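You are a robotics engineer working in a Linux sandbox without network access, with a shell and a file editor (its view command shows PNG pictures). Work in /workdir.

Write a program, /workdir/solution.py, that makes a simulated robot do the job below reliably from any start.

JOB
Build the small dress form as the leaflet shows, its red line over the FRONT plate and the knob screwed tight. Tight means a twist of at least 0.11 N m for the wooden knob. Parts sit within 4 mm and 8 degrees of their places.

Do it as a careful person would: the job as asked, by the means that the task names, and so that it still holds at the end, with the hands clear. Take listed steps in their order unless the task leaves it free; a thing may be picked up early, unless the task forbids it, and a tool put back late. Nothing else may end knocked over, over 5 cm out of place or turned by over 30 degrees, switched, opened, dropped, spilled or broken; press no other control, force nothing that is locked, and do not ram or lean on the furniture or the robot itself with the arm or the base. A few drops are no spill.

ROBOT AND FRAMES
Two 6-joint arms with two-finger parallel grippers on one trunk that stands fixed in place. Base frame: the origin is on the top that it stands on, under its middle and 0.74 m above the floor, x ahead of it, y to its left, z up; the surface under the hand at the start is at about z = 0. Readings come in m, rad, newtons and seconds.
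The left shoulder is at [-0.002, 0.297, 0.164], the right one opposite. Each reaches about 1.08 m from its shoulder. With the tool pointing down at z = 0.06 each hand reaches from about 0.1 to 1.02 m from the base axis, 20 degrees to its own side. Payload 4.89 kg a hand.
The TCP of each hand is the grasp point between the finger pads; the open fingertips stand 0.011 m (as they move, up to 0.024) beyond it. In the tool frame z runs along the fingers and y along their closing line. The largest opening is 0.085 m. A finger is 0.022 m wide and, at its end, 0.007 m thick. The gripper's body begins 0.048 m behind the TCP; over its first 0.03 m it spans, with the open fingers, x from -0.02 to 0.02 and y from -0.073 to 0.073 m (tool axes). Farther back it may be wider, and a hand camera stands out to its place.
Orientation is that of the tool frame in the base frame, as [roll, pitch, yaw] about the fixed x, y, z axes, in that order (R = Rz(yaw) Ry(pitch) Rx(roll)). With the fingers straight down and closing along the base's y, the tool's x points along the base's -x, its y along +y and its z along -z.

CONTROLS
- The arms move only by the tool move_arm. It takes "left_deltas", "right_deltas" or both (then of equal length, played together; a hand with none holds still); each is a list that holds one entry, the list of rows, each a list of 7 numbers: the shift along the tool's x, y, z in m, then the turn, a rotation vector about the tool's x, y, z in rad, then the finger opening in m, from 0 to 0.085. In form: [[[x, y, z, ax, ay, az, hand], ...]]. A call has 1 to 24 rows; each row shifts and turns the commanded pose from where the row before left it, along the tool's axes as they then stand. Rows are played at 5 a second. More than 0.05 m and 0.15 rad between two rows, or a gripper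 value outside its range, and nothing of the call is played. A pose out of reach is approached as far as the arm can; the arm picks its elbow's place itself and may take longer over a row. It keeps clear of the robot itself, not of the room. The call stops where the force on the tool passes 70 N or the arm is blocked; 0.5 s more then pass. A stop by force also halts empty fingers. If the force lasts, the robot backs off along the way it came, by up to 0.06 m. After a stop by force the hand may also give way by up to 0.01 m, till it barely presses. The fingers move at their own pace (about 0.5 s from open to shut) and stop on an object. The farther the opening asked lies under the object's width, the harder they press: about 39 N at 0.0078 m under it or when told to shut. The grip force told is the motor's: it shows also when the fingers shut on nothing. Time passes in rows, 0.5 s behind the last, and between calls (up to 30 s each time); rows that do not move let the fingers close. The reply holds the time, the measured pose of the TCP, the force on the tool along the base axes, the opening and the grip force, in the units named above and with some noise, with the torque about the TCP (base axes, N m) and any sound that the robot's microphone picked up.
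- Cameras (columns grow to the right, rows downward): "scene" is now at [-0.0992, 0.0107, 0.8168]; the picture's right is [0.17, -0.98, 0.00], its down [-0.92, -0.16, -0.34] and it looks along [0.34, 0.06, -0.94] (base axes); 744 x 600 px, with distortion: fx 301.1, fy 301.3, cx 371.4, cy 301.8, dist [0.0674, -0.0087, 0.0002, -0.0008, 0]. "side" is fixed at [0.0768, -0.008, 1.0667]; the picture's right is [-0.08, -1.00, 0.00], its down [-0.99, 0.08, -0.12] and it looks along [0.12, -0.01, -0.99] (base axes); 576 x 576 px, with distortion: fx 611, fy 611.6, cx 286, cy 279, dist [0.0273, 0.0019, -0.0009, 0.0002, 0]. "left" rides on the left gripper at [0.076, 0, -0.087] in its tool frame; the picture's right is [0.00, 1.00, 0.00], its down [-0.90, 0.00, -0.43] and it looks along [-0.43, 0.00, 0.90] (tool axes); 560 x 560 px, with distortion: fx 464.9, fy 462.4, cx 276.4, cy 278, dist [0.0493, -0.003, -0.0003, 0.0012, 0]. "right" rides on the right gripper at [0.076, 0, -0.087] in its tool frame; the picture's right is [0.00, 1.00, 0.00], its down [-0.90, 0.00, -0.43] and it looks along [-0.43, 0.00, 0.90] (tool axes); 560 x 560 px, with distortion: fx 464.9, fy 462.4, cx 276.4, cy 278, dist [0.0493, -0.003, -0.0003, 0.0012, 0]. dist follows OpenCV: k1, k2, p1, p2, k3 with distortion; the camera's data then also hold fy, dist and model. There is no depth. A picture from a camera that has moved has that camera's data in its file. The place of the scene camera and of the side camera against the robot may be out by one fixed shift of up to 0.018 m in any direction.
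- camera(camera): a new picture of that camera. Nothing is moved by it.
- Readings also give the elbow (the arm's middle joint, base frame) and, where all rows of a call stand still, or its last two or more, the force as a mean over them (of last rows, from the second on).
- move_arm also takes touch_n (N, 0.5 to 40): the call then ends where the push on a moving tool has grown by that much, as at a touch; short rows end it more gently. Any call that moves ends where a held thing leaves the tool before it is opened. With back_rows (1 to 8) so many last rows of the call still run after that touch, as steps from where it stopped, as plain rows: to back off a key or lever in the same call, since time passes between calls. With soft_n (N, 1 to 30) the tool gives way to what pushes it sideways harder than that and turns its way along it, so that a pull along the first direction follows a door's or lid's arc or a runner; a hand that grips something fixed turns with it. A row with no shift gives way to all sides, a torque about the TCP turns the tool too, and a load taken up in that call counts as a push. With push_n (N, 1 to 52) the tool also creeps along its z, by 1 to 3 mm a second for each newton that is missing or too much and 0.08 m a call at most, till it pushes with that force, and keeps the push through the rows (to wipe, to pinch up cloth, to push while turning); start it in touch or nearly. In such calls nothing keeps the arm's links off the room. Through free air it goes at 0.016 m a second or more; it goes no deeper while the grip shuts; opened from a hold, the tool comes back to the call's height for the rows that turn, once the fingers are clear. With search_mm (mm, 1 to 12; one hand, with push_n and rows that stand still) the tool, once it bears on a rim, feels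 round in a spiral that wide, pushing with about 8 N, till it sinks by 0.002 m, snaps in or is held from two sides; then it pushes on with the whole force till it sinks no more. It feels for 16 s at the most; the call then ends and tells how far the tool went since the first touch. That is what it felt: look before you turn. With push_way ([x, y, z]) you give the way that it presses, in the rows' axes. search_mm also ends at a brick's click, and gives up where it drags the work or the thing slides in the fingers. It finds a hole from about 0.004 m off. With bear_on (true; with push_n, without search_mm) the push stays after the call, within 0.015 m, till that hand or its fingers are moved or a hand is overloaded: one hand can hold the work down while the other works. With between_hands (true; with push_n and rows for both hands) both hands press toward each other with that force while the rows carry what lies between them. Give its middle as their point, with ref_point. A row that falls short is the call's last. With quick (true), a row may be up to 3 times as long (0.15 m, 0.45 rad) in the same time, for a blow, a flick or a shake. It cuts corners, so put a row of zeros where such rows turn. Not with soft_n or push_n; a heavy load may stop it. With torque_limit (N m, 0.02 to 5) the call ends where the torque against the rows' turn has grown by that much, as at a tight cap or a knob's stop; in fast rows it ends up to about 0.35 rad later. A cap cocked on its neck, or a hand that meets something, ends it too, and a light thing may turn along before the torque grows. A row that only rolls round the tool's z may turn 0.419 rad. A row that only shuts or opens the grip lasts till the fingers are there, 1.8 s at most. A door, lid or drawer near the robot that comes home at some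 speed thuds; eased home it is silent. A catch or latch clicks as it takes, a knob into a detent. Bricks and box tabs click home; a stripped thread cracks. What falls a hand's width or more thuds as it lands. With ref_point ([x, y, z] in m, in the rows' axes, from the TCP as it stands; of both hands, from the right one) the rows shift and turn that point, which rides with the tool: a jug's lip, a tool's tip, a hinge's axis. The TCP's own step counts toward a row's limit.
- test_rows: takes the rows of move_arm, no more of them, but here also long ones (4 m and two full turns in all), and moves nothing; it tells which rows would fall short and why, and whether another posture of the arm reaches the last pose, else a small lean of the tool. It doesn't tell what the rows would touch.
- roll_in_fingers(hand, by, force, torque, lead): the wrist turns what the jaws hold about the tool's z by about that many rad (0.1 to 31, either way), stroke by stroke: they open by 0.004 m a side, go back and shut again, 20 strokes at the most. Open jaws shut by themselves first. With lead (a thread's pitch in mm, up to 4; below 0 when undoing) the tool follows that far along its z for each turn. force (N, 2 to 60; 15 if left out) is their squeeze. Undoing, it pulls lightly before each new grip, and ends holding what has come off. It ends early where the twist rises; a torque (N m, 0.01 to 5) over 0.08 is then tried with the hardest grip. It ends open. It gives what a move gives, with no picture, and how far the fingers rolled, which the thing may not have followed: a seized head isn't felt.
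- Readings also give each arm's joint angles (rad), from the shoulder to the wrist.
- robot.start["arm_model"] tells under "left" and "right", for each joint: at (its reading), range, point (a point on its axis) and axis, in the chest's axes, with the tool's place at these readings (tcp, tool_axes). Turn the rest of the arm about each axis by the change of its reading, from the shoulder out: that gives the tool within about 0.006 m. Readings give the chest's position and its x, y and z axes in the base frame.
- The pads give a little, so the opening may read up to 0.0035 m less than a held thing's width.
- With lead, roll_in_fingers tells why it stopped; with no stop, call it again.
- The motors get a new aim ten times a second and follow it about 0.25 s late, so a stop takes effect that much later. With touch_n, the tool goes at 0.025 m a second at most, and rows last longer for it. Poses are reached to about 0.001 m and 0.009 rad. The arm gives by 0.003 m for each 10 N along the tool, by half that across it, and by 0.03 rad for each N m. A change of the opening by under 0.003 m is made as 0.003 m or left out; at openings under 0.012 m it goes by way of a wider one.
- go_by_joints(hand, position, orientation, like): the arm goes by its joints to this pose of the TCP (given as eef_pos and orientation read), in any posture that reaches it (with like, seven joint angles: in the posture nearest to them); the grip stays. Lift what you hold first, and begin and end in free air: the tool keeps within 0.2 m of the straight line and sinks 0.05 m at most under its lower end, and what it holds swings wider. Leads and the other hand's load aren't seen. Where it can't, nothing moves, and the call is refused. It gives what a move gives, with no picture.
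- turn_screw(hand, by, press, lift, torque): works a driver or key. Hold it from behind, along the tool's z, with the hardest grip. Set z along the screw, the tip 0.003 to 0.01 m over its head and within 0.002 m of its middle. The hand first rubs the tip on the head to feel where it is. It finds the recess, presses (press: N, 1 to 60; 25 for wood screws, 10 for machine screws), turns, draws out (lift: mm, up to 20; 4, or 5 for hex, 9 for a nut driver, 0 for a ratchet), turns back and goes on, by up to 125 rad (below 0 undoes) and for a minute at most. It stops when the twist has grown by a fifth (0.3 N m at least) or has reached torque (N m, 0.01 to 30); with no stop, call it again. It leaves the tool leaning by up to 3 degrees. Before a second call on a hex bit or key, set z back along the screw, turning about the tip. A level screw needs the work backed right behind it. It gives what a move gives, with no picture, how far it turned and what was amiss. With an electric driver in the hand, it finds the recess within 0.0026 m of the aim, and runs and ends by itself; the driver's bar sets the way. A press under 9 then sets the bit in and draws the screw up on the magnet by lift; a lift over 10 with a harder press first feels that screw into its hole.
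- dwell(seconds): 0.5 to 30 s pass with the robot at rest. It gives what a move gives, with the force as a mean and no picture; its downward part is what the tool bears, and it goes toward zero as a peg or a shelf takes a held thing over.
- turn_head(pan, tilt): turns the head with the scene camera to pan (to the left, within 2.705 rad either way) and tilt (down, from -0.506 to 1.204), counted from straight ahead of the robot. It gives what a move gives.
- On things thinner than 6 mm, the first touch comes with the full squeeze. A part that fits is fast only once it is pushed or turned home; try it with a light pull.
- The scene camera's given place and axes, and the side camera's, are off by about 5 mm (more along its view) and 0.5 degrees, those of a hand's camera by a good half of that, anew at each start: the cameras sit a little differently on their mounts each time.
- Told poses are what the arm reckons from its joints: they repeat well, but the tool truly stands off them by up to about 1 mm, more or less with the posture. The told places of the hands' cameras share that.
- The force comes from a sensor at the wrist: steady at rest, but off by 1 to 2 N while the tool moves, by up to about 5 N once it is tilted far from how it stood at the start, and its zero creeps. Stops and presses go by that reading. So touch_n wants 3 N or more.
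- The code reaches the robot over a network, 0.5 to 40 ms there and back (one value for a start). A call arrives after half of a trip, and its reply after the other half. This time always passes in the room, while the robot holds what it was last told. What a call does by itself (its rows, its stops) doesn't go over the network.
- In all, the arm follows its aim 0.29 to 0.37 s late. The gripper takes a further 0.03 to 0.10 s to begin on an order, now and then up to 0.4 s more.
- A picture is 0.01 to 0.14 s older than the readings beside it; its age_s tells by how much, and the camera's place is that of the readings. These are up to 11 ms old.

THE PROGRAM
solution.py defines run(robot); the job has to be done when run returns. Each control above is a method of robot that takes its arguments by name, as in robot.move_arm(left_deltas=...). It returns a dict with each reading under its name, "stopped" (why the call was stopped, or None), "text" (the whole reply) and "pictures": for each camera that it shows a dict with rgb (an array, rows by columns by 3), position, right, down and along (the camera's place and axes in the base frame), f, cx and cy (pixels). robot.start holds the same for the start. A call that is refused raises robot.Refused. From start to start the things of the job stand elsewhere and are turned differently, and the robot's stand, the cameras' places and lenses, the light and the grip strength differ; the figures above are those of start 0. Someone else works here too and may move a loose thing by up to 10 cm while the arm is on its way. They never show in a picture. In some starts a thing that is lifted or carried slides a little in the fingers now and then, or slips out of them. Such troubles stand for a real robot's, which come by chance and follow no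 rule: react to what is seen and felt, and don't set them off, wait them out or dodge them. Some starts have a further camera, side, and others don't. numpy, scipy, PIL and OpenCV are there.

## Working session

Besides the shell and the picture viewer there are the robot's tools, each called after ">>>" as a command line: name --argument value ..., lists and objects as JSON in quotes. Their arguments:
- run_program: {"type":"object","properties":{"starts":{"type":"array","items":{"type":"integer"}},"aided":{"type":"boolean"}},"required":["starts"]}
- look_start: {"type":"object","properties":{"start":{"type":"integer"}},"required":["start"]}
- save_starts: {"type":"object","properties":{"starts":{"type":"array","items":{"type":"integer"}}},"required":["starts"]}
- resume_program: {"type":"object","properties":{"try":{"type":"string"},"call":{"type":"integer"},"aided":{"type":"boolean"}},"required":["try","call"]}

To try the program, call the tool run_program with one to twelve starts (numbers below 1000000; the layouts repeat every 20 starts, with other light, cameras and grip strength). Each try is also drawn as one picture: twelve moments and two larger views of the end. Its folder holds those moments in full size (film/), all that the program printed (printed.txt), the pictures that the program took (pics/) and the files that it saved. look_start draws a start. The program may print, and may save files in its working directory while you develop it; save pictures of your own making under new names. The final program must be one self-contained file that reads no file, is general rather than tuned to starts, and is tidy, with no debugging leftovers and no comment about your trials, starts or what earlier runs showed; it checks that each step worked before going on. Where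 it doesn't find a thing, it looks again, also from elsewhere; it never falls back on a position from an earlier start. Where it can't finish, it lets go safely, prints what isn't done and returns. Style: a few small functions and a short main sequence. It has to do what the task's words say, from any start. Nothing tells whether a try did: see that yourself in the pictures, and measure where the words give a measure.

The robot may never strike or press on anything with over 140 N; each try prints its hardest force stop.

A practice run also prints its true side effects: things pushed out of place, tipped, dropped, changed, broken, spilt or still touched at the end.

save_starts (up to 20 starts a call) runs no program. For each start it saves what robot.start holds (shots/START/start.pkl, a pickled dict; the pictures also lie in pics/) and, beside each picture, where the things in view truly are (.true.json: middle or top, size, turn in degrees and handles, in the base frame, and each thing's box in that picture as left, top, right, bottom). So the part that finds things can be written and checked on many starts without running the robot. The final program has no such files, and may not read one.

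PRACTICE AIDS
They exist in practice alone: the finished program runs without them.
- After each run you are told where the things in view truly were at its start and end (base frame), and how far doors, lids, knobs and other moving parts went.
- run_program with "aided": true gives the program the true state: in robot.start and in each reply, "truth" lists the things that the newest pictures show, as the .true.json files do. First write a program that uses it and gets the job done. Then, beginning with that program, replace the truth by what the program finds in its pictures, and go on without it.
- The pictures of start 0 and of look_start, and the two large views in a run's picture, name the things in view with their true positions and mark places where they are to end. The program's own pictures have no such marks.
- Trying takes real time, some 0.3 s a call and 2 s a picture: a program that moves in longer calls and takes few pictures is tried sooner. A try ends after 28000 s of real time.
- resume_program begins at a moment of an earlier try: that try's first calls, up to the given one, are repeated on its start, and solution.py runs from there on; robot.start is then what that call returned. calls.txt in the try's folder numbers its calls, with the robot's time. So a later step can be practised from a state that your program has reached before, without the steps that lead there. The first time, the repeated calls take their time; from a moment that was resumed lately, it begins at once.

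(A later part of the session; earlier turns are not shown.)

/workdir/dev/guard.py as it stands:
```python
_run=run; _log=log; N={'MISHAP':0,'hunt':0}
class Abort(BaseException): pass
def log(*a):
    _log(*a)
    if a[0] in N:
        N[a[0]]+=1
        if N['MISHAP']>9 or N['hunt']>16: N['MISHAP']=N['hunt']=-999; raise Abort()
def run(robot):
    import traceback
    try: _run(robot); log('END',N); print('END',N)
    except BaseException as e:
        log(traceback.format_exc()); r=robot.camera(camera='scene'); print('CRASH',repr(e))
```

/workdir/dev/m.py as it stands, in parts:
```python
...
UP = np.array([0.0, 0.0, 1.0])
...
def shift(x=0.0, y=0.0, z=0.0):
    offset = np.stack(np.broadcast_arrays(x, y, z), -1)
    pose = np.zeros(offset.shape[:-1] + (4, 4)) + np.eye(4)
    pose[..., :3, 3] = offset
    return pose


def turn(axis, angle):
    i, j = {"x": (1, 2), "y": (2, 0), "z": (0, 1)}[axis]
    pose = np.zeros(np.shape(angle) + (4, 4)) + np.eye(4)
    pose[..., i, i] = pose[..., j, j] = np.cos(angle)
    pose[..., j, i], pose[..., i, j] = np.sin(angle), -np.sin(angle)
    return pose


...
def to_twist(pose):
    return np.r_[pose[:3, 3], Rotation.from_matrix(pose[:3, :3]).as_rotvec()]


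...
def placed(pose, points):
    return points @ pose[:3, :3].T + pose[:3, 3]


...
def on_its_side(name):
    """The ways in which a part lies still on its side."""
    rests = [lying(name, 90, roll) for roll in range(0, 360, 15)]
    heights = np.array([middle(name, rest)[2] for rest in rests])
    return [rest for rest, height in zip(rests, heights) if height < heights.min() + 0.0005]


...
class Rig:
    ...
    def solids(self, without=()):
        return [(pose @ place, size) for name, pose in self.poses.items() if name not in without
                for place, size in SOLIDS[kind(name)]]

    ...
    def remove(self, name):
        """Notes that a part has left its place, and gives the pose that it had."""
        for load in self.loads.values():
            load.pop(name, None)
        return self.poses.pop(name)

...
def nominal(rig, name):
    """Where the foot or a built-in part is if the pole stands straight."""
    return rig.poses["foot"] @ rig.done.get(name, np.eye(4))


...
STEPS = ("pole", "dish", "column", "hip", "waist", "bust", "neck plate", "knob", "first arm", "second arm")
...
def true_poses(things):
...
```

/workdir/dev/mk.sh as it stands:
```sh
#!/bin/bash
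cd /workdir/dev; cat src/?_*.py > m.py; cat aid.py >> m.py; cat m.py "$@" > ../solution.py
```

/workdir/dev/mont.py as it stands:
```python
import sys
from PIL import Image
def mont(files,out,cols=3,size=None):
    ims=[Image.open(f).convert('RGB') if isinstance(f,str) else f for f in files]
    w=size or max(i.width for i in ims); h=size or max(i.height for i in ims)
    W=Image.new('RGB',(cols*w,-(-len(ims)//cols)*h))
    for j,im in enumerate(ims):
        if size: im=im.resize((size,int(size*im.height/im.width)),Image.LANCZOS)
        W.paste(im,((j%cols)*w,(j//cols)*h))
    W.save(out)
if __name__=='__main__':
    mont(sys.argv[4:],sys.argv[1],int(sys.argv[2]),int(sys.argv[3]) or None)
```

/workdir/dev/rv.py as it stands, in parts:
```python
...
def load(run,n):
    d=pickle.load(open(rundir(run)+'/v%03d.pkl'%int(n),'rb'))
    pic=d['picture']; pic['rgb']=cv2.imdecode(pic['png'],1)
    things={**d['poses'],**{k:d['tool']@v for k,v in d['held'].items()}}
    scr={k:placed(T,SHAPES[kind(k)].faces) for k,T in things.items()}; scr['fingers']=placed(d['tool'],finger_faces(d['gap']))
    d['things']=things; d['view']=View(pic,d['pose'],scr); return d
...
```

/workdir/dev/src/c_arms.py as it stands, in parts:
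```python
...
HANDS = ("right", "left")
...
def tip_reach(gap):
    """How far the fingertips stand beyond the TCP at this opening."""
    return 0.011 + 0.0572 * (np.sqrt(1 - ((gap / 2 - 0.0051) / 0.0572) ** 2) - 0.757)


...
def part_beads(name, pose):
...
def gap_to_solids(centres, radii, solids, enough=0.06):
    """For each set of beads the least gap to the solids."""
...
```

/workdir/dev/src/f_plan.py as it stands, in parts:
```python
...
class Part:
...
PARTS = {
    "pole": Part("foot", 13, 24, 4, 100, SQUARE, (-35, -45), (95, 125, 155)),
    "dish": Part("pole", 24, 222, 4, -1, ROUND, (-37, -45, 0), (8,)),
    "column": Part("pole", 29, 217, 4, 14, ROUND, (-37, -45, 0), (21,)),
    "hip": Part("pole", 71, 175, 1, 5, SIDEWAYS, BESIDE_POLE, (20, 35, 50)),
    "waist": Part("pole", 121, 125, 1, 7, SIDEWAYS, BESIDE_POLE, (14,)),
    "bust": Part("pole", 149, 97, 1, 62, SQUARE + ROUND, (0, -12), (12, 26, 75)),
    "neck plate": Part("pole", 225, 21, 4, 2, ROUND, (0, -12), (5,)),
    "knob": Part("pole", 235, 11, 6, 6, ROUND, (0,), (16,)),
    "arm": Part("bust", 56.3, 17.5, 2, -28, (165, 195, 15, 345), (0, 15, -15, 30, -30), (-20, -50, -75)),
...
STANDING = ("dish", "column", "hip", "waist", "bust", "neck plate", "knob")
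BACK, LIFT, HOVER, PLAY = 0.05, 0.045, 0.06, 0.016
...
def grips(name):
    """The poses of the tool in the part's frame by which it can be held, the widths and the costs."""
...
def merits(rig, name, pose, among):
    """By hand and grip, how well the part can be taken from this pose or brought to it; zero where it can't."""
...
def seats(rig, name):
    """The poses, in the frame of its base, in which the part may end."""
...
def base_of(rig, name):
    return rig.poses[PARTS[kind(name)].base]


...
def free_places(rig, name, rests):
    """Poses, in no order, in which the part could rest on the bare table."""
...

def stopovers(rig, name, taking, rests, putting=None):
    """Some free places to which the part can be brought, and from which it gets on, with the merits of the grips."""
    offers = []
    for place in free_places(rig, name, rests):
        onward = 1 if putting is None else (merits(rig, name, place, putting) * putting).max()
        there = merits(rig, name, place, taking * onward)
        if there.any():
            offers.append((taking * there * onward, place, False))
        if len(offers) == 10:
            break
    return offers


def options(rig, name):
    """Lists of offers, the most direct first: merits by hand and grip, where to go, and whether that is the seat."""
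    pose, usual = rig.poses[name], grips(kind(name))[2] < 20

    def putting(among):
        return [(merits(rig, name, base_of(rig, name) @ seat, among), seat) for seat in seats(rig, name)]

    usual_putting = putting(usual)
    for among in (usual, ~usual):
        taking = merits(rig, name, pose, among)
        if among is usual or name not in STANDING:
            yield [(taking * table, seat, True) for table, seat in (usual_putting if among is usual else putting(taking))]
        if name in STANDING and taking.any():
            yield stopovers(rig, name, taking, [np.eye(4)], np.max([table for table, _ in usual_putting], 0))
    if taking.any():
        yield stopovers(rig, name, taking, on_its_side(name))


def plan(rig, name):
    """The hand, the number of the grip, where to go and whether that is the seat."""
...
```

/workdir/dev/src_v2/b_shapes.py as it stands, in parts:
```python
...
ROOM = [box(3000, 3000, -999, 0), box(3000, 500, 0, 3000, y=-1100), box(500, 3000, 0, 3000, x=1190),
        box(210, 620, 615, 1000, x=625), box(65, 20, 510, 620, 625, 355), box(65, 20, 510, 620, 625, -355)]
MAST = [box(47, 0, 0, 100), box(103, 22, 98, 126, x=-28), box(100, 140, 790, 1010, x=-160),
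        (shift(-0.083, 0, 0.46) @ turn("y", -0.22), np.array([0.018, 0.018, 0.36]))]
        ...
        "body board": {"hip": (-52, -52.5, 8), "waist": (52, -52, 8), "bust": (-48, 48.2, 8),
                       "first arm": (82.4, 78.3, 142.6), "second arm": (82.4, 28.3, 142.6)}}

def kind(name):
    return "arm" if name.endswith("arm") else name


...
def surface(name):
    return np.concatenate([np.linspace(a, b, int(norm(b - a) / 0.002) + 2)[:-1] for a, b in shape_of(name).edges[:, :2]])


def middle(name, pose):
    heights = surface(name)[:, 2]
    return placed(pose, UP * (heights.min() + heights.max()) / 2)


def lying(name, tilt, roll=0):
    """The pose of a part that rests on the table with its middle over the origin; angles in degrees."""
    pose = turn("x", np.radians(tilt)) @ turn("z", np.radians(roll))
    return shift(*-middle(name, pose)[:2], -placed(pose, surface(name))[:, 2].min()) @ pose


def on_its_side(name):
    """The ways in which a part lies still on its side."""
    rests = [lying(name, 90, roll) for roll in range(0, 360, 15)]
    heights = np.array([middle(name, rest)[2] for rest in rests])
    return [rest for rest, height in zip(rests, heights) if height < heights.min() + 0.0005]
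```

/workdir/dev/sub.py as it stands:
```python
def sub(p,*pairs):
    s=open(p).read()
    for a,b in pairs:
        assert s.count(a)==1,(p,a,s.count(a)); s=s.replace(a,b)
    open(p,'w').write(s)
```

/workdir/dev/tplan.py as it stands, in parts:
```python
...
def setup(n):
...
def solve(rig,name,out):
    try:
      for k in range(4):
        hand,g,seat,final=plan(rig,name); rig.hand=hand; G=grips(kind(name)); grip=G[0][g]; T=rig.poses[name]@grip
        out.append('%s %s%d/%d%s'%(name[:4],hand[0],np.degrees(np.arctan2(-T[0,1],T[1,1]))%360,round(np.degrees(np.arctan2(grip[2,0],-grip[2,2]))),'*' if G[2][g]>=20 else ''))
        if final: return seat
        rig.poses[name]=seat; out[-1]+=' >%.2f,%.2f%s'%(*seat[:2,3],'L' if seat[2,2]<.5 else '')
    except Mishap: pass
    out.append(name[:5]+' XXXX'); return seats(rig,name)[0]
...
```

View /workdir/pics/a.png

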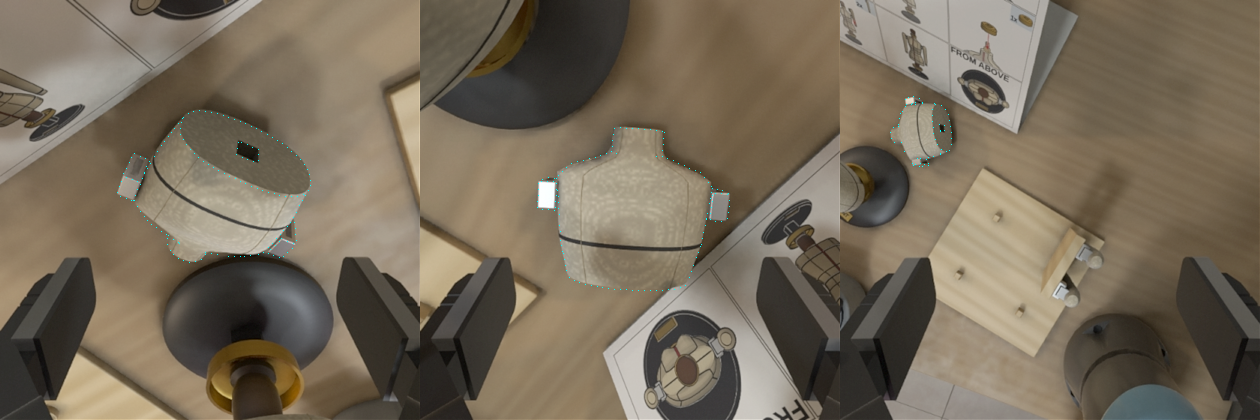

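```bash
cd /workdir/dev; cat > z.py <<'E'
from sub import sub
sub('src/b_shapes.py',
('''def lying(name, tilt, roll=0):
    """The pose of a part that rests on the table with its middle over the origin; angles in degrees."""
    pose = turn("x", np.radians(tilt)) @ turn("z", np.radians(roll))
    return shift(*-middle(name, pose)[:2], -placed(pose, surface(name))[:, 2].min()) @ pose
''','''def resting(name, pose):
    """The part turned as in this pose, on the table with its middle over the origin."""
    return shift(*-middle(name, pose)[:2], -placed(pose, surface(name))[:, 2].min()) @ pose


def lying(name, tilt, roll):
    return resting(name, turn("x", np.radians(tilt)) @ turn("z", np.radians(roll)))
'''))
sub('src/f_plan.py',
('''        onward = 1 if putting is None else (merits(rig, name, place, putting) * putting).max()
        there = merits(rig, name, place, taking * onward)
        if there.any():
            offers.append((taking * there * onward, place, False))
''','''        table = taking * merits(rig, name, place, taking)
        if table.any():
            table *= onward(place)
        if table.any():
            offers.append((table, place, False))
'''),
("def stopovers(rig, name, taking, rests, putting=None):","def stopovers(rig, name, taking, rests, onward):"),
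('''    usual_putting = putting(usual)
    for among in (usual, ~usual):
        taking = merits(rig, name, pose, among)
        if among is usual or name not in STANDING:
            yield [(taking * table, seat, True) for table, seat in (usual_putting if among is usual else putting(taking))]
        if name in STANDING and taking.any():
            yield stopovers(rig, name, taking, [np.eye(4)], np.max([table for table, _ in usual_putting], 0))
    if taking.any():
        yield stopovers(rig, name, taking, on_its_side(name))
''','''    def to_seat(place):
        return (merits(rig, name, place, seating) * seating).max()

    def elbow_room(place):
        around = placed(place, surface(name)).mean(0) + 0.1 * UP
        return gap_to_solids(around[None, None], np.zeros(1), rig.solids(without=[name]) + MAST + ROOM[1:], 0.2)[0] ** 3

    seating = np.max([table for table, _ in putting(usual)], 0)
    for among in (usual, ~usual):
        taking = merits(rig, name, pose, among)
        if among is usual or name not in STANDING:
            yield [(taking * table, seat, True) for table, seat in putting(taking)]
        if name in STANDING and taking.any():
            yield stopovers(rig, name, taking, [np.eye(4)], to_seat)
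    for rests in (on_its_side(name), [resting(name, pose)]):
        yield stopovers(rig, name, taking, rests, elbow_room)
'''))
E
python z.py; ./mk.sh guard.py; cat > t25.py <<'E'
from tplan import *
cases=[(n,t,r) for n,ts in dict(pole=[(90,0)],dish=[(180,0),(95,0)],column=[(90,20),(180,0)],hip=[(180,0),(100,0),(100,180),(95,90)],waist=[(180,0),(90,0),(90,90)],bust=[(108,0),(85,180)]).items() for t,r in ts]+[('neck plate',180,0),('neck plate',90,20),('knob',90,0),('knob',120,0),('first arm',92,90),('first arm',92,60),('first arm',92,150),('first arm',92,270)]
for i,(name,t,r) in enumerate(cases):
    if i%2!=int(sys.argv[1]): continue
    rig=setup(i+1); rng=np.random.default_rng(i)
    for k in STEPS[:STEPS.index(name)]:
        seat=seats(rig,k)[0]; rig.remove(k); rig.done[k]=shift(*seat[:3,3]) if k=='pole' else rig.done[PARTS[kind(k)].base]@seat; rig.poses[k]=nominal(rig,k)
    rig.remove(name)
    while 1:
        P=shift(*rng.uniform([.05,-.3],[.35,.3]))@turn('z',rng.uniform(0,6.3))@lying(name,t,r); b=part_beads(name,P)
        if gap_to_solids(b[None,:,:3],b[:,3],rig.solids()+MAST)[0]>0.005: break
    rig.poses[name]=P; out=[]; t0=time.time(); solve(rig,name,out); print(name,t,r,(P[:2,3]*1000).round(),'|'.join(out),'%.0fs'%(time.time()-t0),flush=True)
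E
sed -i 's/for k in range(4):/for k in range(5):/' tplan.py
(OMP_NUM_THREADS=1 timeout 570 python t25.py 0 > o1.txt 2>&1 &) ; OMP_NUM_THREADS=1 timeout 570 python t25.py 1 > o2.txt 2>&1; cat o1.txt o2.txt
```

```text
pole 90 0 [340. 408.] pole l255/-90* >0.50,0.30L|pole l323/75* 4s
dish 95 0 [85. 59.] dish XXXX 6s
column 180 0 [74. 64.] colu l34/-120* >0.39,0.36L|colu l110/-45* >0.35,0.32|colu l234/-37 24s
hip 100 0 [ 262. -265.] hip r164/75* >0.39,-0.35|hip r311/-31 4s
hip 95 90 [271. 203.] hip l51/-36 0s
waist 90 0 [259. 205.] wais l10/90* >0.36,0.42L|wais l6/-45* >0.31,0.38|wais l261/-36 7s
bust 108 0 [  64. -177.] bust l240/120* >0.35,0.40L|bust l144/-105* >0.11,-0.18L|bust l120/105* >0.42,0.39L|bust l304/60* >0.35,0.36|bust l300/0 24s
neck plate 180 0 [278. 254.] neck l270/180* >0.42,0.37L|neck l164/180* >0.37,0.42L|neck l302/180* >0.40,0.41L|neck l306/180* >0.39,0.39L|neck l39/180* >0.42,0.41L|neck  XXXX 70s
knob 90 0 [153.  87.] knob r277/-120* >0.35,0.39L|knob l172/60* >0.36,0.38|knob l109/0 16s
first arm 92 90 [304. 176.] firs r72/75* 8s
first arm 92 150 [294. 128.] firs l272/-120* >0.29,0.43L|firs l342/75* 9s
dish 180 0 [298. 231.] dish l69/-135* >0.36,0.42L|dish l204/-90* >0.35,0.42L|dish l349/-37 25s
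column 90 20 [200.  51.] colu r356/60* >0.25,0.06|colu r96/-37 11s
hip 180 0 [254. 222.] hip r262/180* >0.33,0.42L|hip l346/-165* >0.44,0.41L|hip l293/180* >0.35,0.40L|hip l324/180* >0.40,0.41L|hip l250/180* >0.41,0.37L|hip XXXX 37s
hip 100 180 [91. 91.] hip XXXX 2s
waist 180 0 [308. 251.] wais r279/150* >0.33,-0.38L|wais l188/-90* >0.40,0.37L|wais l10/-90* >0.39,0.38L|wais l72/-30* >0.42,0.27|wais l203/-36 20s
waist 90 90 [ 238. -126.] wais l319/-75* >0.32,0.41L|wais l44/-36 10s
bust 85 180 [292. 251.] bust r284/60* >0.24,0.06|bust r190/0 15s
neck plate 90 20 [254. 187.] neck r34/-90* >0.39,-0.41L|neck r180/-105* >0.34,-0.41L|neck r291/-90* >0.37,-0.41L|neck r342/-75* >0.33,0.41L|neck l21/90* >0.40,0.40L|neck  XXXX 97s
knob 120 0 [69. 31.] knob XXXX 7s
first arm 92 60 [262. 193.] firs l107/75* 6s
first arm 92 270 [247. -96.] firs r270/-75* >0.22,0.39L|firs l9/105* >0.37,0.46L|firs l233/90* >0.36,0.34L|firs l28/105* >0.43,-0.35L|firs l206/105* >0.46,0.45L|first XXXX 32s
```

```bash
cd /workdir/dev; cat src/f_plan.py | sed -n '60,200p'; cat o1.txt o2.txt | wc -l; pgrep -af python
```

```text
    x, y, z = placed(inv(pads), points).T
    inside = y[(abs(x) < 0.011 + margin) & (z > -0.028 - margin) & (z < 0.009 + margin)]
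    return np.array([inside.min(initial=1), inside.max(initial=-1)])


@cache
def grips(name):
    """The poses of the tool in the part's frame by which it can be held, the widths and the costs."""
    points, rows = surface(name), []
    tree = cKDTree(points)
    for pads, cost in [*usual_holds(name), *other_holds(name)]:
        span = span_between(points, pads)
        width = round(span[1] - span[0], 3)
        if 0.008 < width < WIDEST - 0.006:
            tool = pads @ shift(0, span.mean(), 0.009 - tip_reach(width))
            taper = np.diff(span_between(points, pads, 0.002) - span_between(points, pads, -0.003))[0]
            hand = hand_beads(width + 0.002)
            if cost < 20 or taper < 0.005 and (tree.query(placed(tool, hand[:, :3]))[0] > hand[:, 3] - 0.001).all():
                rows.append((tool, width, cost + 1000 * taper * (cost >= 20)))
    return [np.array(column) for column in zip(*rows)]


def room_for(rig, hand, name, tools, widths, rise):
    """For each tool pose the room that the arm has in coming there from behind and in rising from it."""
    tools = np.array(tools)
    stations = [tools @ shift(z=-BACK), tools] + [shift(z=z) @ tools for z in np.linspace(0, rise, 4)[1:]]
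    joints = joints_for(hand, np.stack(stations, 1)).reshape(len(tools), -1, 6)
    solids, room = rig.solids(without=[name]), np.zeros(len(tools))
    for i in np.nonzero(abs(np.diff(joints, axis=1)).max((1, 2)) < 0.7)[0]:
        on_tool = np.r_[hand_beads(min(widths[i] + PLAY, WIDEST), 0.008), hand_beads(widths[i], 0.008)]
        gaps = clearance(hand, joints[i], on_tool, solids)
        room[i] = (gaps.min() > 0.0095) * np.minimum(gaps, 0.03).mean()
    return room


def rise_from(rig, name, pose):
    """How far a part has to be lifted from this pose to be free."""
    return LIFT if seat_under(rig, name, pose, 0.012) is None else PARTS[kind(name)].depth * MM + HOVER


def merits(rig, name, pose, among):
    """By hand and grip, how well the part can be taken from this pose or brought to it; zero where it can't."""
    tools, widths, costs = grips(kind(name))
    tools, table = pose @ tools, np.zeros((len(HANDS), len(tools)))
    handy = (tools[:, 2, 2] < 0.1) & (abs(tools[:, 2, 1]) < 0.6)
    for row, hand, chosen in zip(table, HANDS, (among + table > 0) & handy):
        if chosen.any():
            row[chosen] = room_for(rig, hand, name, tools[chosen], widths[chosen], rise_from(rig, name, pose))
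    return table * 0.95 ** costs


def seats(rig, name):
    """The poses, in the frame of its base, in which the part may end."""
    part = PARTS[kind(name)]
    poses = turn("z", np.arange(part.turns) * 2 * PI / part.turns) @ shift(z=part.seat * MM)
    if kind(name) == "arm":
        taken = [seat[0, 3] for other, seat in rig.done.items() if kind(other) == "arm"]
        return [pose for pose in poses @ shift(x=58.4 * MM) if all(pose[0, 3] * x < 0 for x in taken)]
    return list(poses)


def base_of(rig, name):
    return rig.poses[PARTS[kind(name)].base]


def seat_under(rig, name, pose, within):
    """The seat that lies under this pose and is turned most like it, if there is one."""
    near = [seat for seat in seats(rig, name) if norm((base_of(rig, name) @ seat - pose)[:2, 3]) < within]
    return min(near, key=lambda seat: norm((base_of(rig, name) @ seat - pose)[:3, :3]), default=None)


def free_places(rig, name, rests):
    """Poses, in no order, in which the part could rest on the bare table."""
    for k, (x, y, yaw) in enumerate(rig.random.uniform([0.12, -0.42, 0], [0.45, 0.42, 2 * PI], (1200, 3))):
        pose = shift(x, y) @ turn("z", yaw) @ rests[k % len(rests)]
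        part = part_beads(name, pose)
        if gap_to_solids(part[None, :, :3], part[:, 3], rig.solids(without=[name]) + MAST)[0] > 0.02:
            yield pose


def stopovers(rig, name, taking, rests, onward):
    """Some free places to which the part can be brought, and from which it gets on, with the merits of the grips."""
    offers = []
    for place in free_places(rig, name, rests):
        table = taking * merits(rig, name, place, taking)
        if table.any():
            table *= onward(place)
        if table.any():
            offers.append((table, place, False))
        if len(offers) == 10:
            break
    return offers


def options(rig, name):
    """Lists of offers, the most direct first: merits by hand and grip, where to go, and whether that is the seat."""
    pose, usual = rig.poses[name], grips(kind(name))[2] < 20

    def putting(among):
        return [(merits(rig, name, base_of(rig, name) @ seat, among), seat) for seat in seats(rig, name)]

    def to_seat(place):
        return (merits(rig, name, place, seating) * seating).max()

    def elbow_room(place):
        around = placed(place, surface(name)).mean(0) + 0.1 * UP
        return gap_to_solids(around[None, None], np.zeros(1), rig.solids(without=[name]) + MAST + ROOM[1:], 0.2)[0] ** 3

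    seating = np.max([table for table, _ in putting(usual)], 0)
    for among in (usual, ~usual):
        taking = merits(rig, name, pose, among)
        if among is usual or name not in STANDING:
            yield [(taking * table, seat, True) for table, seat in putting(taking)]
        if name in STANDING and taking.any():
            yield stopovers(rig, name, taking, [np.eye(4)], to_seat)
    for rests in (on_its_side(name), [resting(name, pose)]):
        yield stopovers(rig, name, taking, rests, elbow_room)


def plan(rig, name):
    """The hand, the number of the grip, where to go and whether that is the seat."""
    for offers in options(rig, name):
        table = np.array([offer[0] * [[1 + 0.1 * (hand == rig.hand)] for hand in HANDS] for offer in offers])
        log("plan", name, len(offers), (table > 0).sum())
        if table.any():
            table *= 1 + rig.whim * rig.random.random(table.shape)
            offer, hand, grip = np.unravel_index(np.argmax(table), table.shape)
            return HANDS[hand], grip, *offers[offer][1:]
    raise Mishap("no grip suits")

22
```

```bash
cd /workdir/dev; cat > z.py <<'E'
from sub import sub
s=open('src/f_plan.py').read()
a=s.index('def stopovers('); b=s.index('def plan(')
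s=s[:a]+'''def stopovers(rig, name, taking, rests, onward):
    """Some free places to which the part can be brought, and from which one of the onward grips can take it."""
    rests = [rest for rest in rests if (taking * is_handy(name, rest)).any() and (onward * is_handy(name, rest)).any()]
    offers = []
    for place in free_places(rig, name, rests) if rests else ():
        table = taking * merits(rig, name, place, taking)
        if table.any():
            table *= (onward * merits(rig, name, place, onward)).max()
        if table.any():
            offers.append((table, place, False))
        if len(offers) == 10:
            break
    return offers


def options(rig, name):
    """Lists of offers, the most direct first: merits by hand and grip, where to go, and whether that is the seat."""
    pose, usual = rig.poses[name], grips(kind(name))[2] < 20

    def putting(among):
        return [(merits(rig, name, base_of(rig, name) @ seat, among), seat) for seat in seats(rig, name)]

    seating = np.max([table for table, _ in putting(usual if name in STANDING else True)], 0)
    for among in (usual, ~usual):
        taking = merits(rig, name, pose, among)
        if among is usual or name not in STANDING:
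            yield [(taking * table, seat, True) for table, seat in putting(taking)]
        if name in STANDING:
            yield stopovers(rig, name, taking, [np.eye(4)], seating)
    onward = is_handy(name, np.eye(4)) if name in STANDING else seating
    for rests in (on_its_side(name), [lying(name, 90, roll) for roll in (90, 270)], [resting(name, pose)]):
        yield stopovers(rig, name, taking, rests, onward)
    yield stopovers(rig, name, taking, [resting(name, pose)], is_handy(name, pose))


'''+s[b:]
open('src/f_plan.py','w').write(s)
sub('src/f_plan.py',
('''def merits(rig, name, pose, among):''','''def is_handy(name, pose):
    """Which grips on the part in this pose come from above and stay off the table."""
    tools, widths, _ = grips(kind(name))
    x, y, z, height = (pose @ tools)[:, 2].T
    tips = height + z * tip_reach(widths) - 0.011 * abs(x) - (widths + PLAY) / 2 * abs(y)
    return (z < 0.1) & (abs(y) < 0.6) & (tips > 0.001) & (height - 0.115 * z > 0.05)


def merits(rig, name, pose, among):'''),
('''    handy = (tools[:, 2, 2] < 0.1) & (abs(tools[:, 2, 1]) < 0.6)
    for row, hand, chosen in zip(table, HANDS, (among + table > 0) & handy):''','''    for row, hand, chosen in zip(table, HANDS, (among + table > 0) & is_handy(name, pose)):'''),
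("(0, -12), (5,)),","(0, -12), (-6, -2, 5, 12, 16)),"),
("(-37, -45, 0), (8,)),","(-37, -45, 0), (-2, 8, 16)),"),
("ROUND, (0,), (16,)),","ROUND, (0,), (14, 19)),"))
E
python z.py; ./mk.sh guard.py; cat > t26.py <<'E'
from tplan import *
for name in ['pole','dish','column','hip','waist','bust','neck plate','knob','arm']:
    t=time.time(); G=grips(name); up=is_handy(name,np.eye(4)); down=is_handy(name,lying(name,180,0))
    print(name,len(G[0]),'up',up.sum(),'down',down.sum(),'side',[(r,int((is_handy(name,lying(name,90,r))&up).sum()),int((is_handy(name,lying(name,90,r))&down).sum())) for r in (0,15,90,180)],len(on_its_side(name)),'%.0fs'%(time.time()-t))
E
OMP_NUM_THREADS=1 python t26.py
```

```text
pole 788 up 440 down 420 side [(0, 24, 24), (15, 12, 12), (90, 24, 24), (180, 24, 24)] 4 0s
dish 4048 up 672 down 448 side [(0, 104, 72), (15, 108, 68), (90, 104, 72), (180, 104, 72)] 24 2s
column 1552 up 752 down 704 side [(0, 40, 40), (15, 44, 44), (90, 40, 40), (180, 40, 40)] 24 1s
hip 630 up 318 down 166 side [(0, 18, 0), (15, 18, 0), (90, 125, 74), (180, 20, 0)] 1 0s
waist 372 up 144 down 124 side [(0, 26, 26), (15, 24, 24), (90, 37, 28), (180, 26, 26)] 2 0s
bust 650 up 276 down 270 side [(0, 19, 55), (15, 18, 55), (90, 99, 68), (180, 19, 55)] 1 0s
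neck plate 5952 up 432 down 464 side [(0, 12, 20), (15, 16, 24), (90, 12, 20), (180, 12, 20)] 24 2s
knob 2848 up 1088 down 848 side [(0, 48, 52), (15, 58, 56), (90, 48, 52), (180, 48, 52)] 24 1s
arm 2900 up 0 down 1406 side [(0, 0, 42), (15, 0, 63), (90, 0, 187), (180, 0, 38)] 15 1s
```

```bash
cd /workdir/dev; sed -i 's/if height < heights.min() + 0.0005\]/if height < heights.min() + 0.003]/' src/b_shapes.py; ./mk.sh guard.py; sed -i "s/('first arm',92,150),('first arm',92,270)/('first arm',92,0),('first arm',92,180),('first arm',92,-15),('first arm',92,195),('neck plate',180,20),('knob',100,10),('bust',108,0),('hip',100,180)/" t25.py; cp m.py m_t25.py
(OMP_NUM_THREADS=1 nohup python t25.py 0 > o1.txt 2>&1 &) ; (OMP_NUM_THREADS=1 nohup python t25.py 1 > o2.txt 2>&1 &); sleep 5
```

```text
(no output)
```

>>> run_program --starts '[0,1,8]' --aided true

```text
start 0: the program ran to its end; ended at 1132 s after 381 calls; force stops 0; side effects: none; picture: runs/018_start0/film.png
truly, at the start (base frame, m): iron foot middle [0.173, 0.028, 0.019], turned -86.0 degrees; square pole middle [0.181, 0.293, 0.131], turned -90.0 degrees; pin dish middle [0.164, 0.19, 0.021], turned -90.0 degrees; wooden column middle [0.069, 0.293, 0.029], turned -90.0 degrees; hip piece middle [0.139, -0.089, 0.033], turned -86.0 degrees; waist piece middle [0.141, -0.192, 0.022], turned -88.0 degrees; bust piece middle [0.28, -0.086, 0.046], turned -86.0 degrees; neck plate middle [0.064, 0.225, 0.013], turned -90.0 degrees; arm middle [0.223, -0.213, 0.083], turned -88.0 degrees; arm middle [0.274, -0.211, 0.083], turned -88.0 degrees; wooden knob middle [0.064, 0.159, 0.022], turned -90.0 degrees; dress form leaflet middle [0.394, 0.0, 0.133], turned -91.0 degrees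; body parts board middle [0.19, -0.138, 0.067], turned -88.0 degrees; stand parts board middle [0.119, 0.225, 0.017], turned -90.0 degrees
truly, at the end (base frame, m): iron foot middle [0.174, 0.028, 0.019], turned -89.0 degrees; square pole middle [0.175, 0.028, 0.135], turned -89.0 degrees; pin dish middle [0.174, 0.028, 0.044], turned 1.0 degrees; wooden column middle [0.175, 0.028, 0.063], turned -89.0 degrees; hip piece middle [0.176, 0.028, 0.109], turned -90.0 degrees; waist piece middle [0.175, 0.028, 0.148], turned -90.0 degrees; bust piece middle [0.172, 0.028, 0.2], turned -90.0 degrees; neck plate middle [0.175, 0.028, 0.243], turned 0.0 degrees; arm middle [0.175, 0.082, 0.159], turned 92.0 degrees; arm middle [0.176, -0.025, 0.159], turned -90.0 degrees; wooden knob middle [0.175, 0.027, 0.262], turned -144.0 degrees
END {'MISHAP': 0, 'hunt': 1}

start 1: the program ran to its end; ended at 1422 s after 437 calls; force stops 1, the hardest at 76 N; side effects: none; picture: runs/018_start1/film.png
truly, at the start (base frame, m): iron foot middle [0.146, 0.018, 0.019], turned -83.0 degrees; square pole middle [0.177, 0.29, 0.131], turned -92.0 degrees; pin dish middle [0.157, 0.188, 0.021], turned -92.0 degrees; wooden column middle [0.065, 0.294, 0.029], turned -92.0 degrees; hip piece middle [0.098, -0.129, 0.033], turned -97.0 degrees; waist piece middle [0.084, -0.232, 0.022], turned -97.0 degrees; bust piece middle [0.192, -0.144, 0.046], turned -97.0 degrees; neck plate middle [0.058, 0.226, 0.013], turned -92.0 degrees; arm middle [0.162, -0.266, 0.083], turned -97.0 degrees; arm middle [0.211, -0.272, 0.083], turned -97.0 degrees; wooden knob middle [0.056, 0.16, 0.022], turned -92.0 degrees; dress form leaflet middle [0.374, -0.011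, 0.133], turned -83.0 degrees; body parts board middle [0.141, -0.187, 0.067], turned -97.0 degrees
truly, at the end (base frame, m): iron foot middle [0.146, 0.019, 0.019], turned -83.0 degrees; square pole middle [0.146, 0.019, 0.135], turned -85.0 degrees; pin dish middle [0.146, 0.019, 0.044], turned 6.0 degrees; wooden column middle [0.146, 0.019, 0.063], turned 5.0 degrees; hip piece middle [0.148, 0.019, 0.109], turned -85.0 degrees; waist piece middle [0.146, 0.02, 0.148], turned -85.0 degrees; bust piece middle [0.143, 0.02, 0.2], turned -85.0 degrees; neck plate middle [0.147, 0.021, 0.243], turned 5.0 degrees; arm middle [0.173, -0.118, 0.083], turned 98.0 degrees; arm middle [0.123, -0.125, 0.083], turned 98.0 degrees; wooden knob middle [0.147, 0.02, 0.262], turned -78.0 degrees; body parts board middle [0.211, -0.189, 0.067], turned 98.0 degrees; dress form leaflet middle [0.429, -0.09, 0.133], turned -71.0 degrees; stand parts board middle [0.103, 0.224, 0.017], turned -96.0 degrees
CRASH Abort()

start 8: the program ran to its end; ended at 1268 s after 450 calls; force stops 0; side effects: none; picture: runs/018_start8/film.png
truly, at the start (base frame, m): iron foot middle [0.146, -0.027, 0.019], turned -79.0 degrees; square pole middle [0.179, 0.298, 0.131], turned -94.0 degrees; pin dish middle [0.154, 0.196, 0.021], turned -94.0 degrees; wooden column middle [0.067, 0.306, 0.029], turned -94.0 degrees; hip piece middle [0.106, -0.187, 0.033], turned -97.0 degrees; waist piece middle [0.092, -0.29, 0.022], turned -99.0 degrees; bust piece middle [0.199, -0.202, 0.046], turned -97.0 degrees; neck plate middle [0.057, 0.238, 0.013], turned -94.0 degrees; arm middle [0.17, -0.324, 0.083], turned -97.0 degrees; arm middle [0.22, -0.329, 0.083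], turned -97.0 degrees; wooden knob middle [0.052, 0.173, 0.022], turned -94.0 degrees; dress form leaflet middle [0.396, -0.032, 0.133], turned -103.0 degrees; body parts board middle [0.15, -0.245, 0.067], turned -97.0 degrees
truly, at the end (base frame, m): iron foot middle [0.145, -0.026, 0.019], turned -81.0 degrees; square pole middle [0.145, -0.026, 0.135], turned -82.0 degrees; pin dish middle [0.145, -0.026, 0.044], turned -173.0 degrees; wooden column middle [0.145, -0.026, 0.063], turned 9.0 degrees; hip piece middle [0.146, -0.026, 0.109], turned -82.0 degrees; waist piece middle [0.145, -0.026, 0.148], turned -82.0 degrees; bust piece middle [0.141, -0.026, 0.2], turned -83.0 degrees; neck plate middle [0.145, -0.026, 0.243], turned 7.0 degrees; arm middle [0.151, -0.079, 0.159], turned -83.0 degrees; arm middle [0.139, 0.026, 0.159], turned 97.0 degrees; wooden knob middle [0.145, -0.025, 0.262], turned 40.0 degrees
END {'MISHAP': 6, 'hunt': 0}
```

```bash
cd /workdir/runs; cat ../dev/o1.txt ../dev/o2.txt; sed -i 's/^stopped: stopped in row \([0-9]*\) .*changed by as much.*/touch \1/' 018_*/log.txt; awk '/===== knob/{f=1} f' 018_start1/log.txt | cut -c1-170 | head -90
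```

```text
pole 90 0 [340. 408.] pole l255/-90* >0.41,0.52L|pole l95/75* 28s
dish 95 0 [85. 59.] dish r169/-90* >0.26,0.20L|dish r166/-45 20s
column 180 0 [74. 64.] colu r102/-135* >0.36,0.35L|colu l5/-45* >0.31,0.36|colu l235/-37 49s
hip 100 0 [ 262. -265.] hip r164/75* >0.39,-0.35|hip r311/-31 7s
hip 95 90 [271. 203.] hip l51/-36 0s
waist 90 0 [259. 205.] wais l10/90* >0.39,0.26L|wais l50/-30* >0.44,0.40|wais l252/-36 9s
bust 108 0 [  64. -177.] bust r60/-90* >0.26,-0.04L|bust l272/-60* >0.33,0.33|bust l344/0 14s
neck plate 180 0 [278. 254.] neck l45/-120* >0.41,0.41L|neck l74/60* >0.39,0.35|neck l166/0 19s
knob 90 0 [153.  87.] knob l277/-105* >0.30,0.40L|knob l189/-105* >0.41,0.38L|knob l150/60* >0.33,0.36|knob l13/0 51s
first arm 92 90 [304. 176.] firs r72/75* 36s
first arm 92 0 [294. 128.] firs l272/-135* >0.43,0.25L|firs r260/-75* 60s
first arm 92 -15 [242. -85.] firs l266/-120* >0.22,0.39L|firs r189/-75* 43s
neck plate 180 20 [ 312. -248.] neck l56/165* >0.40,0.30L|neck l219/135* >0.28,0.42L|neck l68/60* >0.34,0.30|neck l23/0 42s
bust 108 0 [ 265. -292.] bust r168/105* >0.22,0.38L|bust l38/-60* >0.33,0.33|bust l344/0 11s
dish 180 0 [298. 231.] dish l249/150* >0.25,0.42L|dish l62/90* >0.26,0.32L|dish l32/-37 35s
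column 90 20 [200.  51.] colu r356/60* >0.25,0.06|colu r96/-37 20s
hip 180 0 [254. 222.] hip l82/150* >0.41,0.43L|hip l254/-45 43s
hip 100 180 [91. 91.] hip XXXX 1s
waist 180 0 [308. 251.] wais r279/150* >0.34,-0.35L|wais l7/60* >0.26,0.41|wais l140/-36 12s
waist 90 90 [ 238. -126.] wais r139/90* >0.24,0.39L|wais l0/-36 11s
bust 85 180 [292. 251.] bust r284/60* >0.24,0.06|bust r190/0 8s
neck plate 90 20 [254. 187.] neck l214/60* >0.28,0.33|neck l122/-12 11s
knob 120 0 [69. 31.] knob XXXX 5s
first arm 92 60 [262. 193.] firs l107/75* 45s
first arm 92 180 [247. -96.] firs l89/60* >0.29,0.39L|firs l75/-75* 61s
first arm 92 195 [ 279. -322.] firs r27/105* >0.29,0.46L|firs l59/-75* 50s
Traceback (most recent call last):
  File "/workdir/dev/t25.py", line 5, in <module>
    rig=setup(i+1); rng=np.random.default_rng(i)
  File "/workdir/dev/tplan.py", line 7, in setup
    class R: start=pickle.load(open(f'../shots/{n}/start.pkl','rb'))
  File "/workdir/dev/tplan.py", line 7, in R
    class R: start=pickle.load(open(f'../shots/{n}/start.pkl','rb'))
                               ~~~~^^^^^^^^^^^^^^^^^^^^^^^^^^^^^^^^
FileNotFoundError: [Errno 2] No such file or directory: '../shots/26/start.pkl'
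===== knob 594.900
travel left [ 1.584 -0.32   2.607  2.281  2.014 -1.557] [0.036 0.034] 4
snap 70 599.700
relocate knob [-0.33   0.426 -0.123 -0.056  0.006 -0.252] 0.803 True
plan knob 6 85
take knob left [    0.     -0.     30.3 -2428.5  1993.      0. ] 0.027
travel left [ 1.036 -0.528  2.637  2.109  1.571  1.198] [0.034 0.032] 2
snap 71 610.100
relocate knob [-0.029 -0.074 -0.06   0.154  0.035 -0.133] 0.873 True
gap 0.027 31.0 [ 0.5 -0.2  1.8]
lifted 0.027
snap 72 617.900
peep [47 55 56 51 46 13 10 48 51 71 60 52 44  0  0 46 55] [1 1 1 1 1 1 1 1 1 1 1 1 1 1 1 1 1]
travel left [ 0.86  -0.202  1.749  1.548  1.559  1.167] [0.03  0.036] 3
snap 73 621.500
in hand knob [ 0.8  0.   0.1  5.4  1.2 -0.2] 0.877
base pole [-0.5  0.5  0.  -8.6 -7.8  3.8] 0.853
travel left [ 1.002 -0.258  1.853  1.596  1.557  1.311] [0.036 0.035] 2
snap 74 625.400
in hand knob [ 0.199  0.133 -0.324 -3.929 -0.187 -0.203] 0.870
base pole [-0.1  0.6  0.3 -8.2 -8.7  7.7] 0.885
touch 12
try (0, 0) 0.000 True 6.355 [ 0.3 -0.9  2.6]
rolled 19.722 None [148.3  21.9 279.4]
rolled 15.708 None [147.6  21.8 275.2]
rolled 2.339 the twist at the wrist rose to the torque asked for [148.5  21.7 274.8]
travel left [ 0.829 -0.467  2.026  1.738  1.342 -0.895] [0.034 0.036] 2
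snap 75 792.700
travel left [ 0.798 -0.25   1.815  1.443  1.307 -2.01 ] [0.036 0.036] 2
snap 76 795.600
relocate knob [ -1.4   1.8   0.4   4.7 -10.6  -0.8] 0.917 True
seated knob [ -1.4   1.8   0.4   4.7 -10.6  -0.8] 0 0
===== first arm 795.600
travel left [ 1.327  0.489  1.606  2.355  1.934 -2.212] [0.036 0.019] 3
snap 77 801.000
relocate first arm [-0.3  2.5 -0.3 -0.9  0.2  6.3] 0.783 True
plan first arm 2 7
take first arm left [   2.8    0.8   -3.4 3114.7  410.1   -0. ] 0.021
travel left [1.181 0.599 1.178 1.722 1.601 2.898] [-0.003  0.027] 3
snap 78 837.300
relocate first arm [-2.04  -1.664 -0.095  0.25  -0.13  -1.313] 0.454 True
gap 0.021 30.7 [ 1.4 -0.7  4.1]
lifted 0.021
snap 79 846.300
peep [ 42 151  53  11  31  56 107 140 132 186  64   7  50  70 163 179 190] [0 1 1 1 1 1 0 0 0 1 1 1 1 1 1 0 0]
travel left [ 0.794 -0.341  1.985  1.641  1.575 -0.407] [0.006 0.036] 3
MISHAP it slipped out of the fingers
travel left [0.717 0.105 1.747 1.435 1.416 0.335] [0.036 0.036] 2
snap 80 859.500
travel left [ 0.679 -0.309  2.186  1.898  1.531 -1.066] [0.036 0.036] 2
snap 81 863.200
hunt first arm [0.231 0.029 0.   ] 60 0.654 [ 315.5  -96.4   21.8 1597.5  523.7 1346. ]
travel left [ 0.903  0.233  2.009  2.258  1.529 -1.191] [0.036 0.02 ] 2
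snap 82 876.400
travel left [ 0.925  0.272  1.936  2.164  1.561 -2.915] [0.02  0.022] 3
snap 83 881.500
travel left [0.819 0.259 1.961 2.141 1.388 1.161] [0.023 0.024] 4
snap 84 890.300
inspect first arm [ 320.4 -102.4   17.8 1951.  -282.9 1870.9] 0.557 True
plan first arm 2 0
plan first arm 2 0
plan first arm 0 0
plan first arm 10 38
take first arm right [   15.2     4.1   -75.    205.5 -1561.    205.5] 0.018
travel left [ 1.4  -0.4   0.9   0.5   1.57  0.  ] [0.024 0.036] 3
travel right [ 0.685 -0.092  2.429  2.428  1.522 -2.007] [0.036 0.035] 4
snap 85 937.200
relocate first arm [ 0.116 -0.718  0.095  1.495  0.231 -0.011] 0.530 True
touch 13
short by [-0.3  0.2  4.6  3.3 -3.7  0.7]
MISHAP the fingers met something
travel right [ 0.65  -0.057  2.326  2.259  1.527 -1.794] [0.036 0.024] 2
snap 86 947.000
travel right [ 0.705 -0.072  2.357  2.328  1.587  0.356] [0.017 0.036] 3
snap 87 952.000
travel right [ 0.491 -0.213  2.562  2.532  1.344 -0.884] [0.036 0.017] 3
snap 88 955.400
inspect first arm [ 313.7  -98.    22.9 2003.  -856.7 2192.5] 0.525 True
travel right [ 0.773 -0.183  2.062  1.829  1.764 -1.317] [0.018 0.036] 3
snap 89 967.800
travel right [ 0.828 -0.309  2.187  1.909  1.604  0.827] [0.036 0.024] 2
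snap 90 972.600
hunt first arm [ 0.266 -0.076  0.   ] 27 0.512 [  132.    -27.6    16.5  -356.2 -1568.3  -354.3]
travel right [ 0.721 -0.268  2.614  2.575  1.391 -0.655] [0.024 0.026] 3
snap 91 983.800
travel right [ 0.66  -0.064  2.328  2.106  1.327 -2.152] [0.026 0.029] 2
snap 92 987.300
travel right [ 0.624 -0.136  2.418  2.208  1.29  -1.83 ] [0.029 0.032] 2
snap 93 989.100
inspect first arm [  132.    -28.     15.   -286.  -1570.   -414.8] 0.444 True
```

View /workdir/runs/018_start1/film.png

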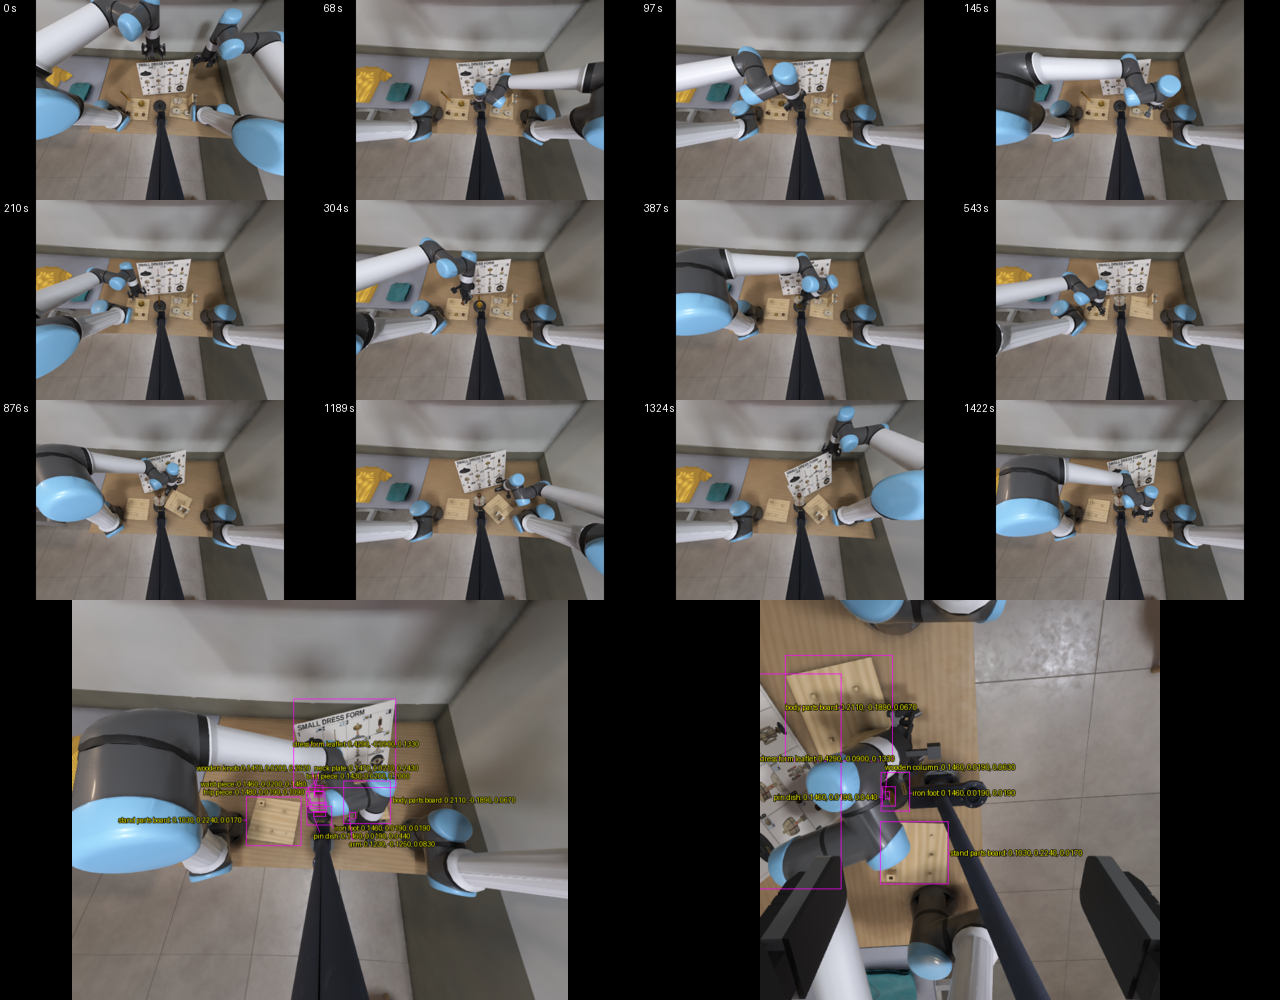

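```bash
cd /workdir/dev; python rv.py 18.1 3 420 77:first,second,body 78:first,second,body 79:first,second,body; grep -n -A14 "===== first arm" ../runs/018_start0/log.txt ../runs/018_start8/log.txt | grep -E "relocate|take|gap|in hand" | cut -c1-150 | head -20; python - <<'E'
from rv import *
for n in (76,77,78,79,80):
    d=load('18.1',n); P=true_poses(d['truth'])
    print(n,{k:(to_twist(P[k])*1000).round()[[0,1,2,5]].tolist() for k in P if 'arm' in k or 'body' in k},'believed',(d['things']['first arm'][:3,3]*1000).round(1) if 'first arm' in d['things'] else '')
E
```

```text
../runs/018_start0/log.txt-370-relocate first arm [-0.2  1.5 -0.1 -0.7 -1.1 32.7] 0.752 True
../runs/018_start0/log.txt-372-take first arm left [   2.8    0.8   -3.4 3114.7  410.1   -0. ] 0.021
../runs/018_start0/log.txt-375-relocate first arm [ 6.1 -2.3  0.4  0.4  0.3 -6.4] 0.815 True
../runs/018_start0/log.txt-376-gap 0.020 39.1 [ 1.  -0.7  1.3]
../runs/018_start0/log.txt-432-relocate first arm [  0.4  -1.3  -0.    2.2  -9.8 -38.3] 0.812 True
../runs/018_start8/log.txt-415-relocate first arm [ 0.6  3.6 -0.  -2.1  0.  25.3] 0.789 True
../runs/018_start8/log.txt-417-take first arm left [   2.8    0.8   -3.4 3114.7  410.1   -0. ] 0.021
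../runs/018_start8/log.txt-421-relocate first arm [ 2.  -0.6  0.1 -0.2  0.1  4.6] 0.843 True
../runs/018_start8/log.txt-422-gap 0.020 40.5 [ 0.  -0.5  0.2]
../runs/018_start8/log.txt-502-relocate first arm [ -0.9  -1.8  -0.1   2.1  -2.2 -57.6] 0.758 True
76 {'first arm': [162.0, -273.0, 144.0, -1692.0], 'second arm': [211.0, -279.0, 144.0, -1692.0], 'body board': [144.0, -187.0, 0.0, -1693.0]} believed [ 210.2 -279.   141.6]
77 {'first arm': [162.0, -273.0, 144.0, -1692.0], 'second arm': [211.0, -279.0, 144.0, -1692.0], 'body board': [144.0, -187.0, 0.0, -1693.0]} believed [ 210.2 -279.   141.6]
78 {'first arm': [160.0, -279.0, 144.0, -1727.0], 'second arm': [209.0, -287.0, 144.0, -1727.0], 'body board': [145.0, -193.0, 0.0, -1728.0]} believed [ 212.7 -279.   141.3]
79 {'first arm': [166.0, -293.0, 181.0, -1534.0], 'second arm': [214.0, -290.0, 189.0, -1500.0], 'body board': [129.0, -210.0, 28.0, -1550.0]} believed [ 211.4 -275.6  185.5]
80 {'first arm': [92.0, -145.0, 147.0, 2651.0], 'second arm': [68.0, -189.0, 144.0, 2651.0], 'body board': [182.0, -155.0, 6.0, 2651.0]} believed 
```

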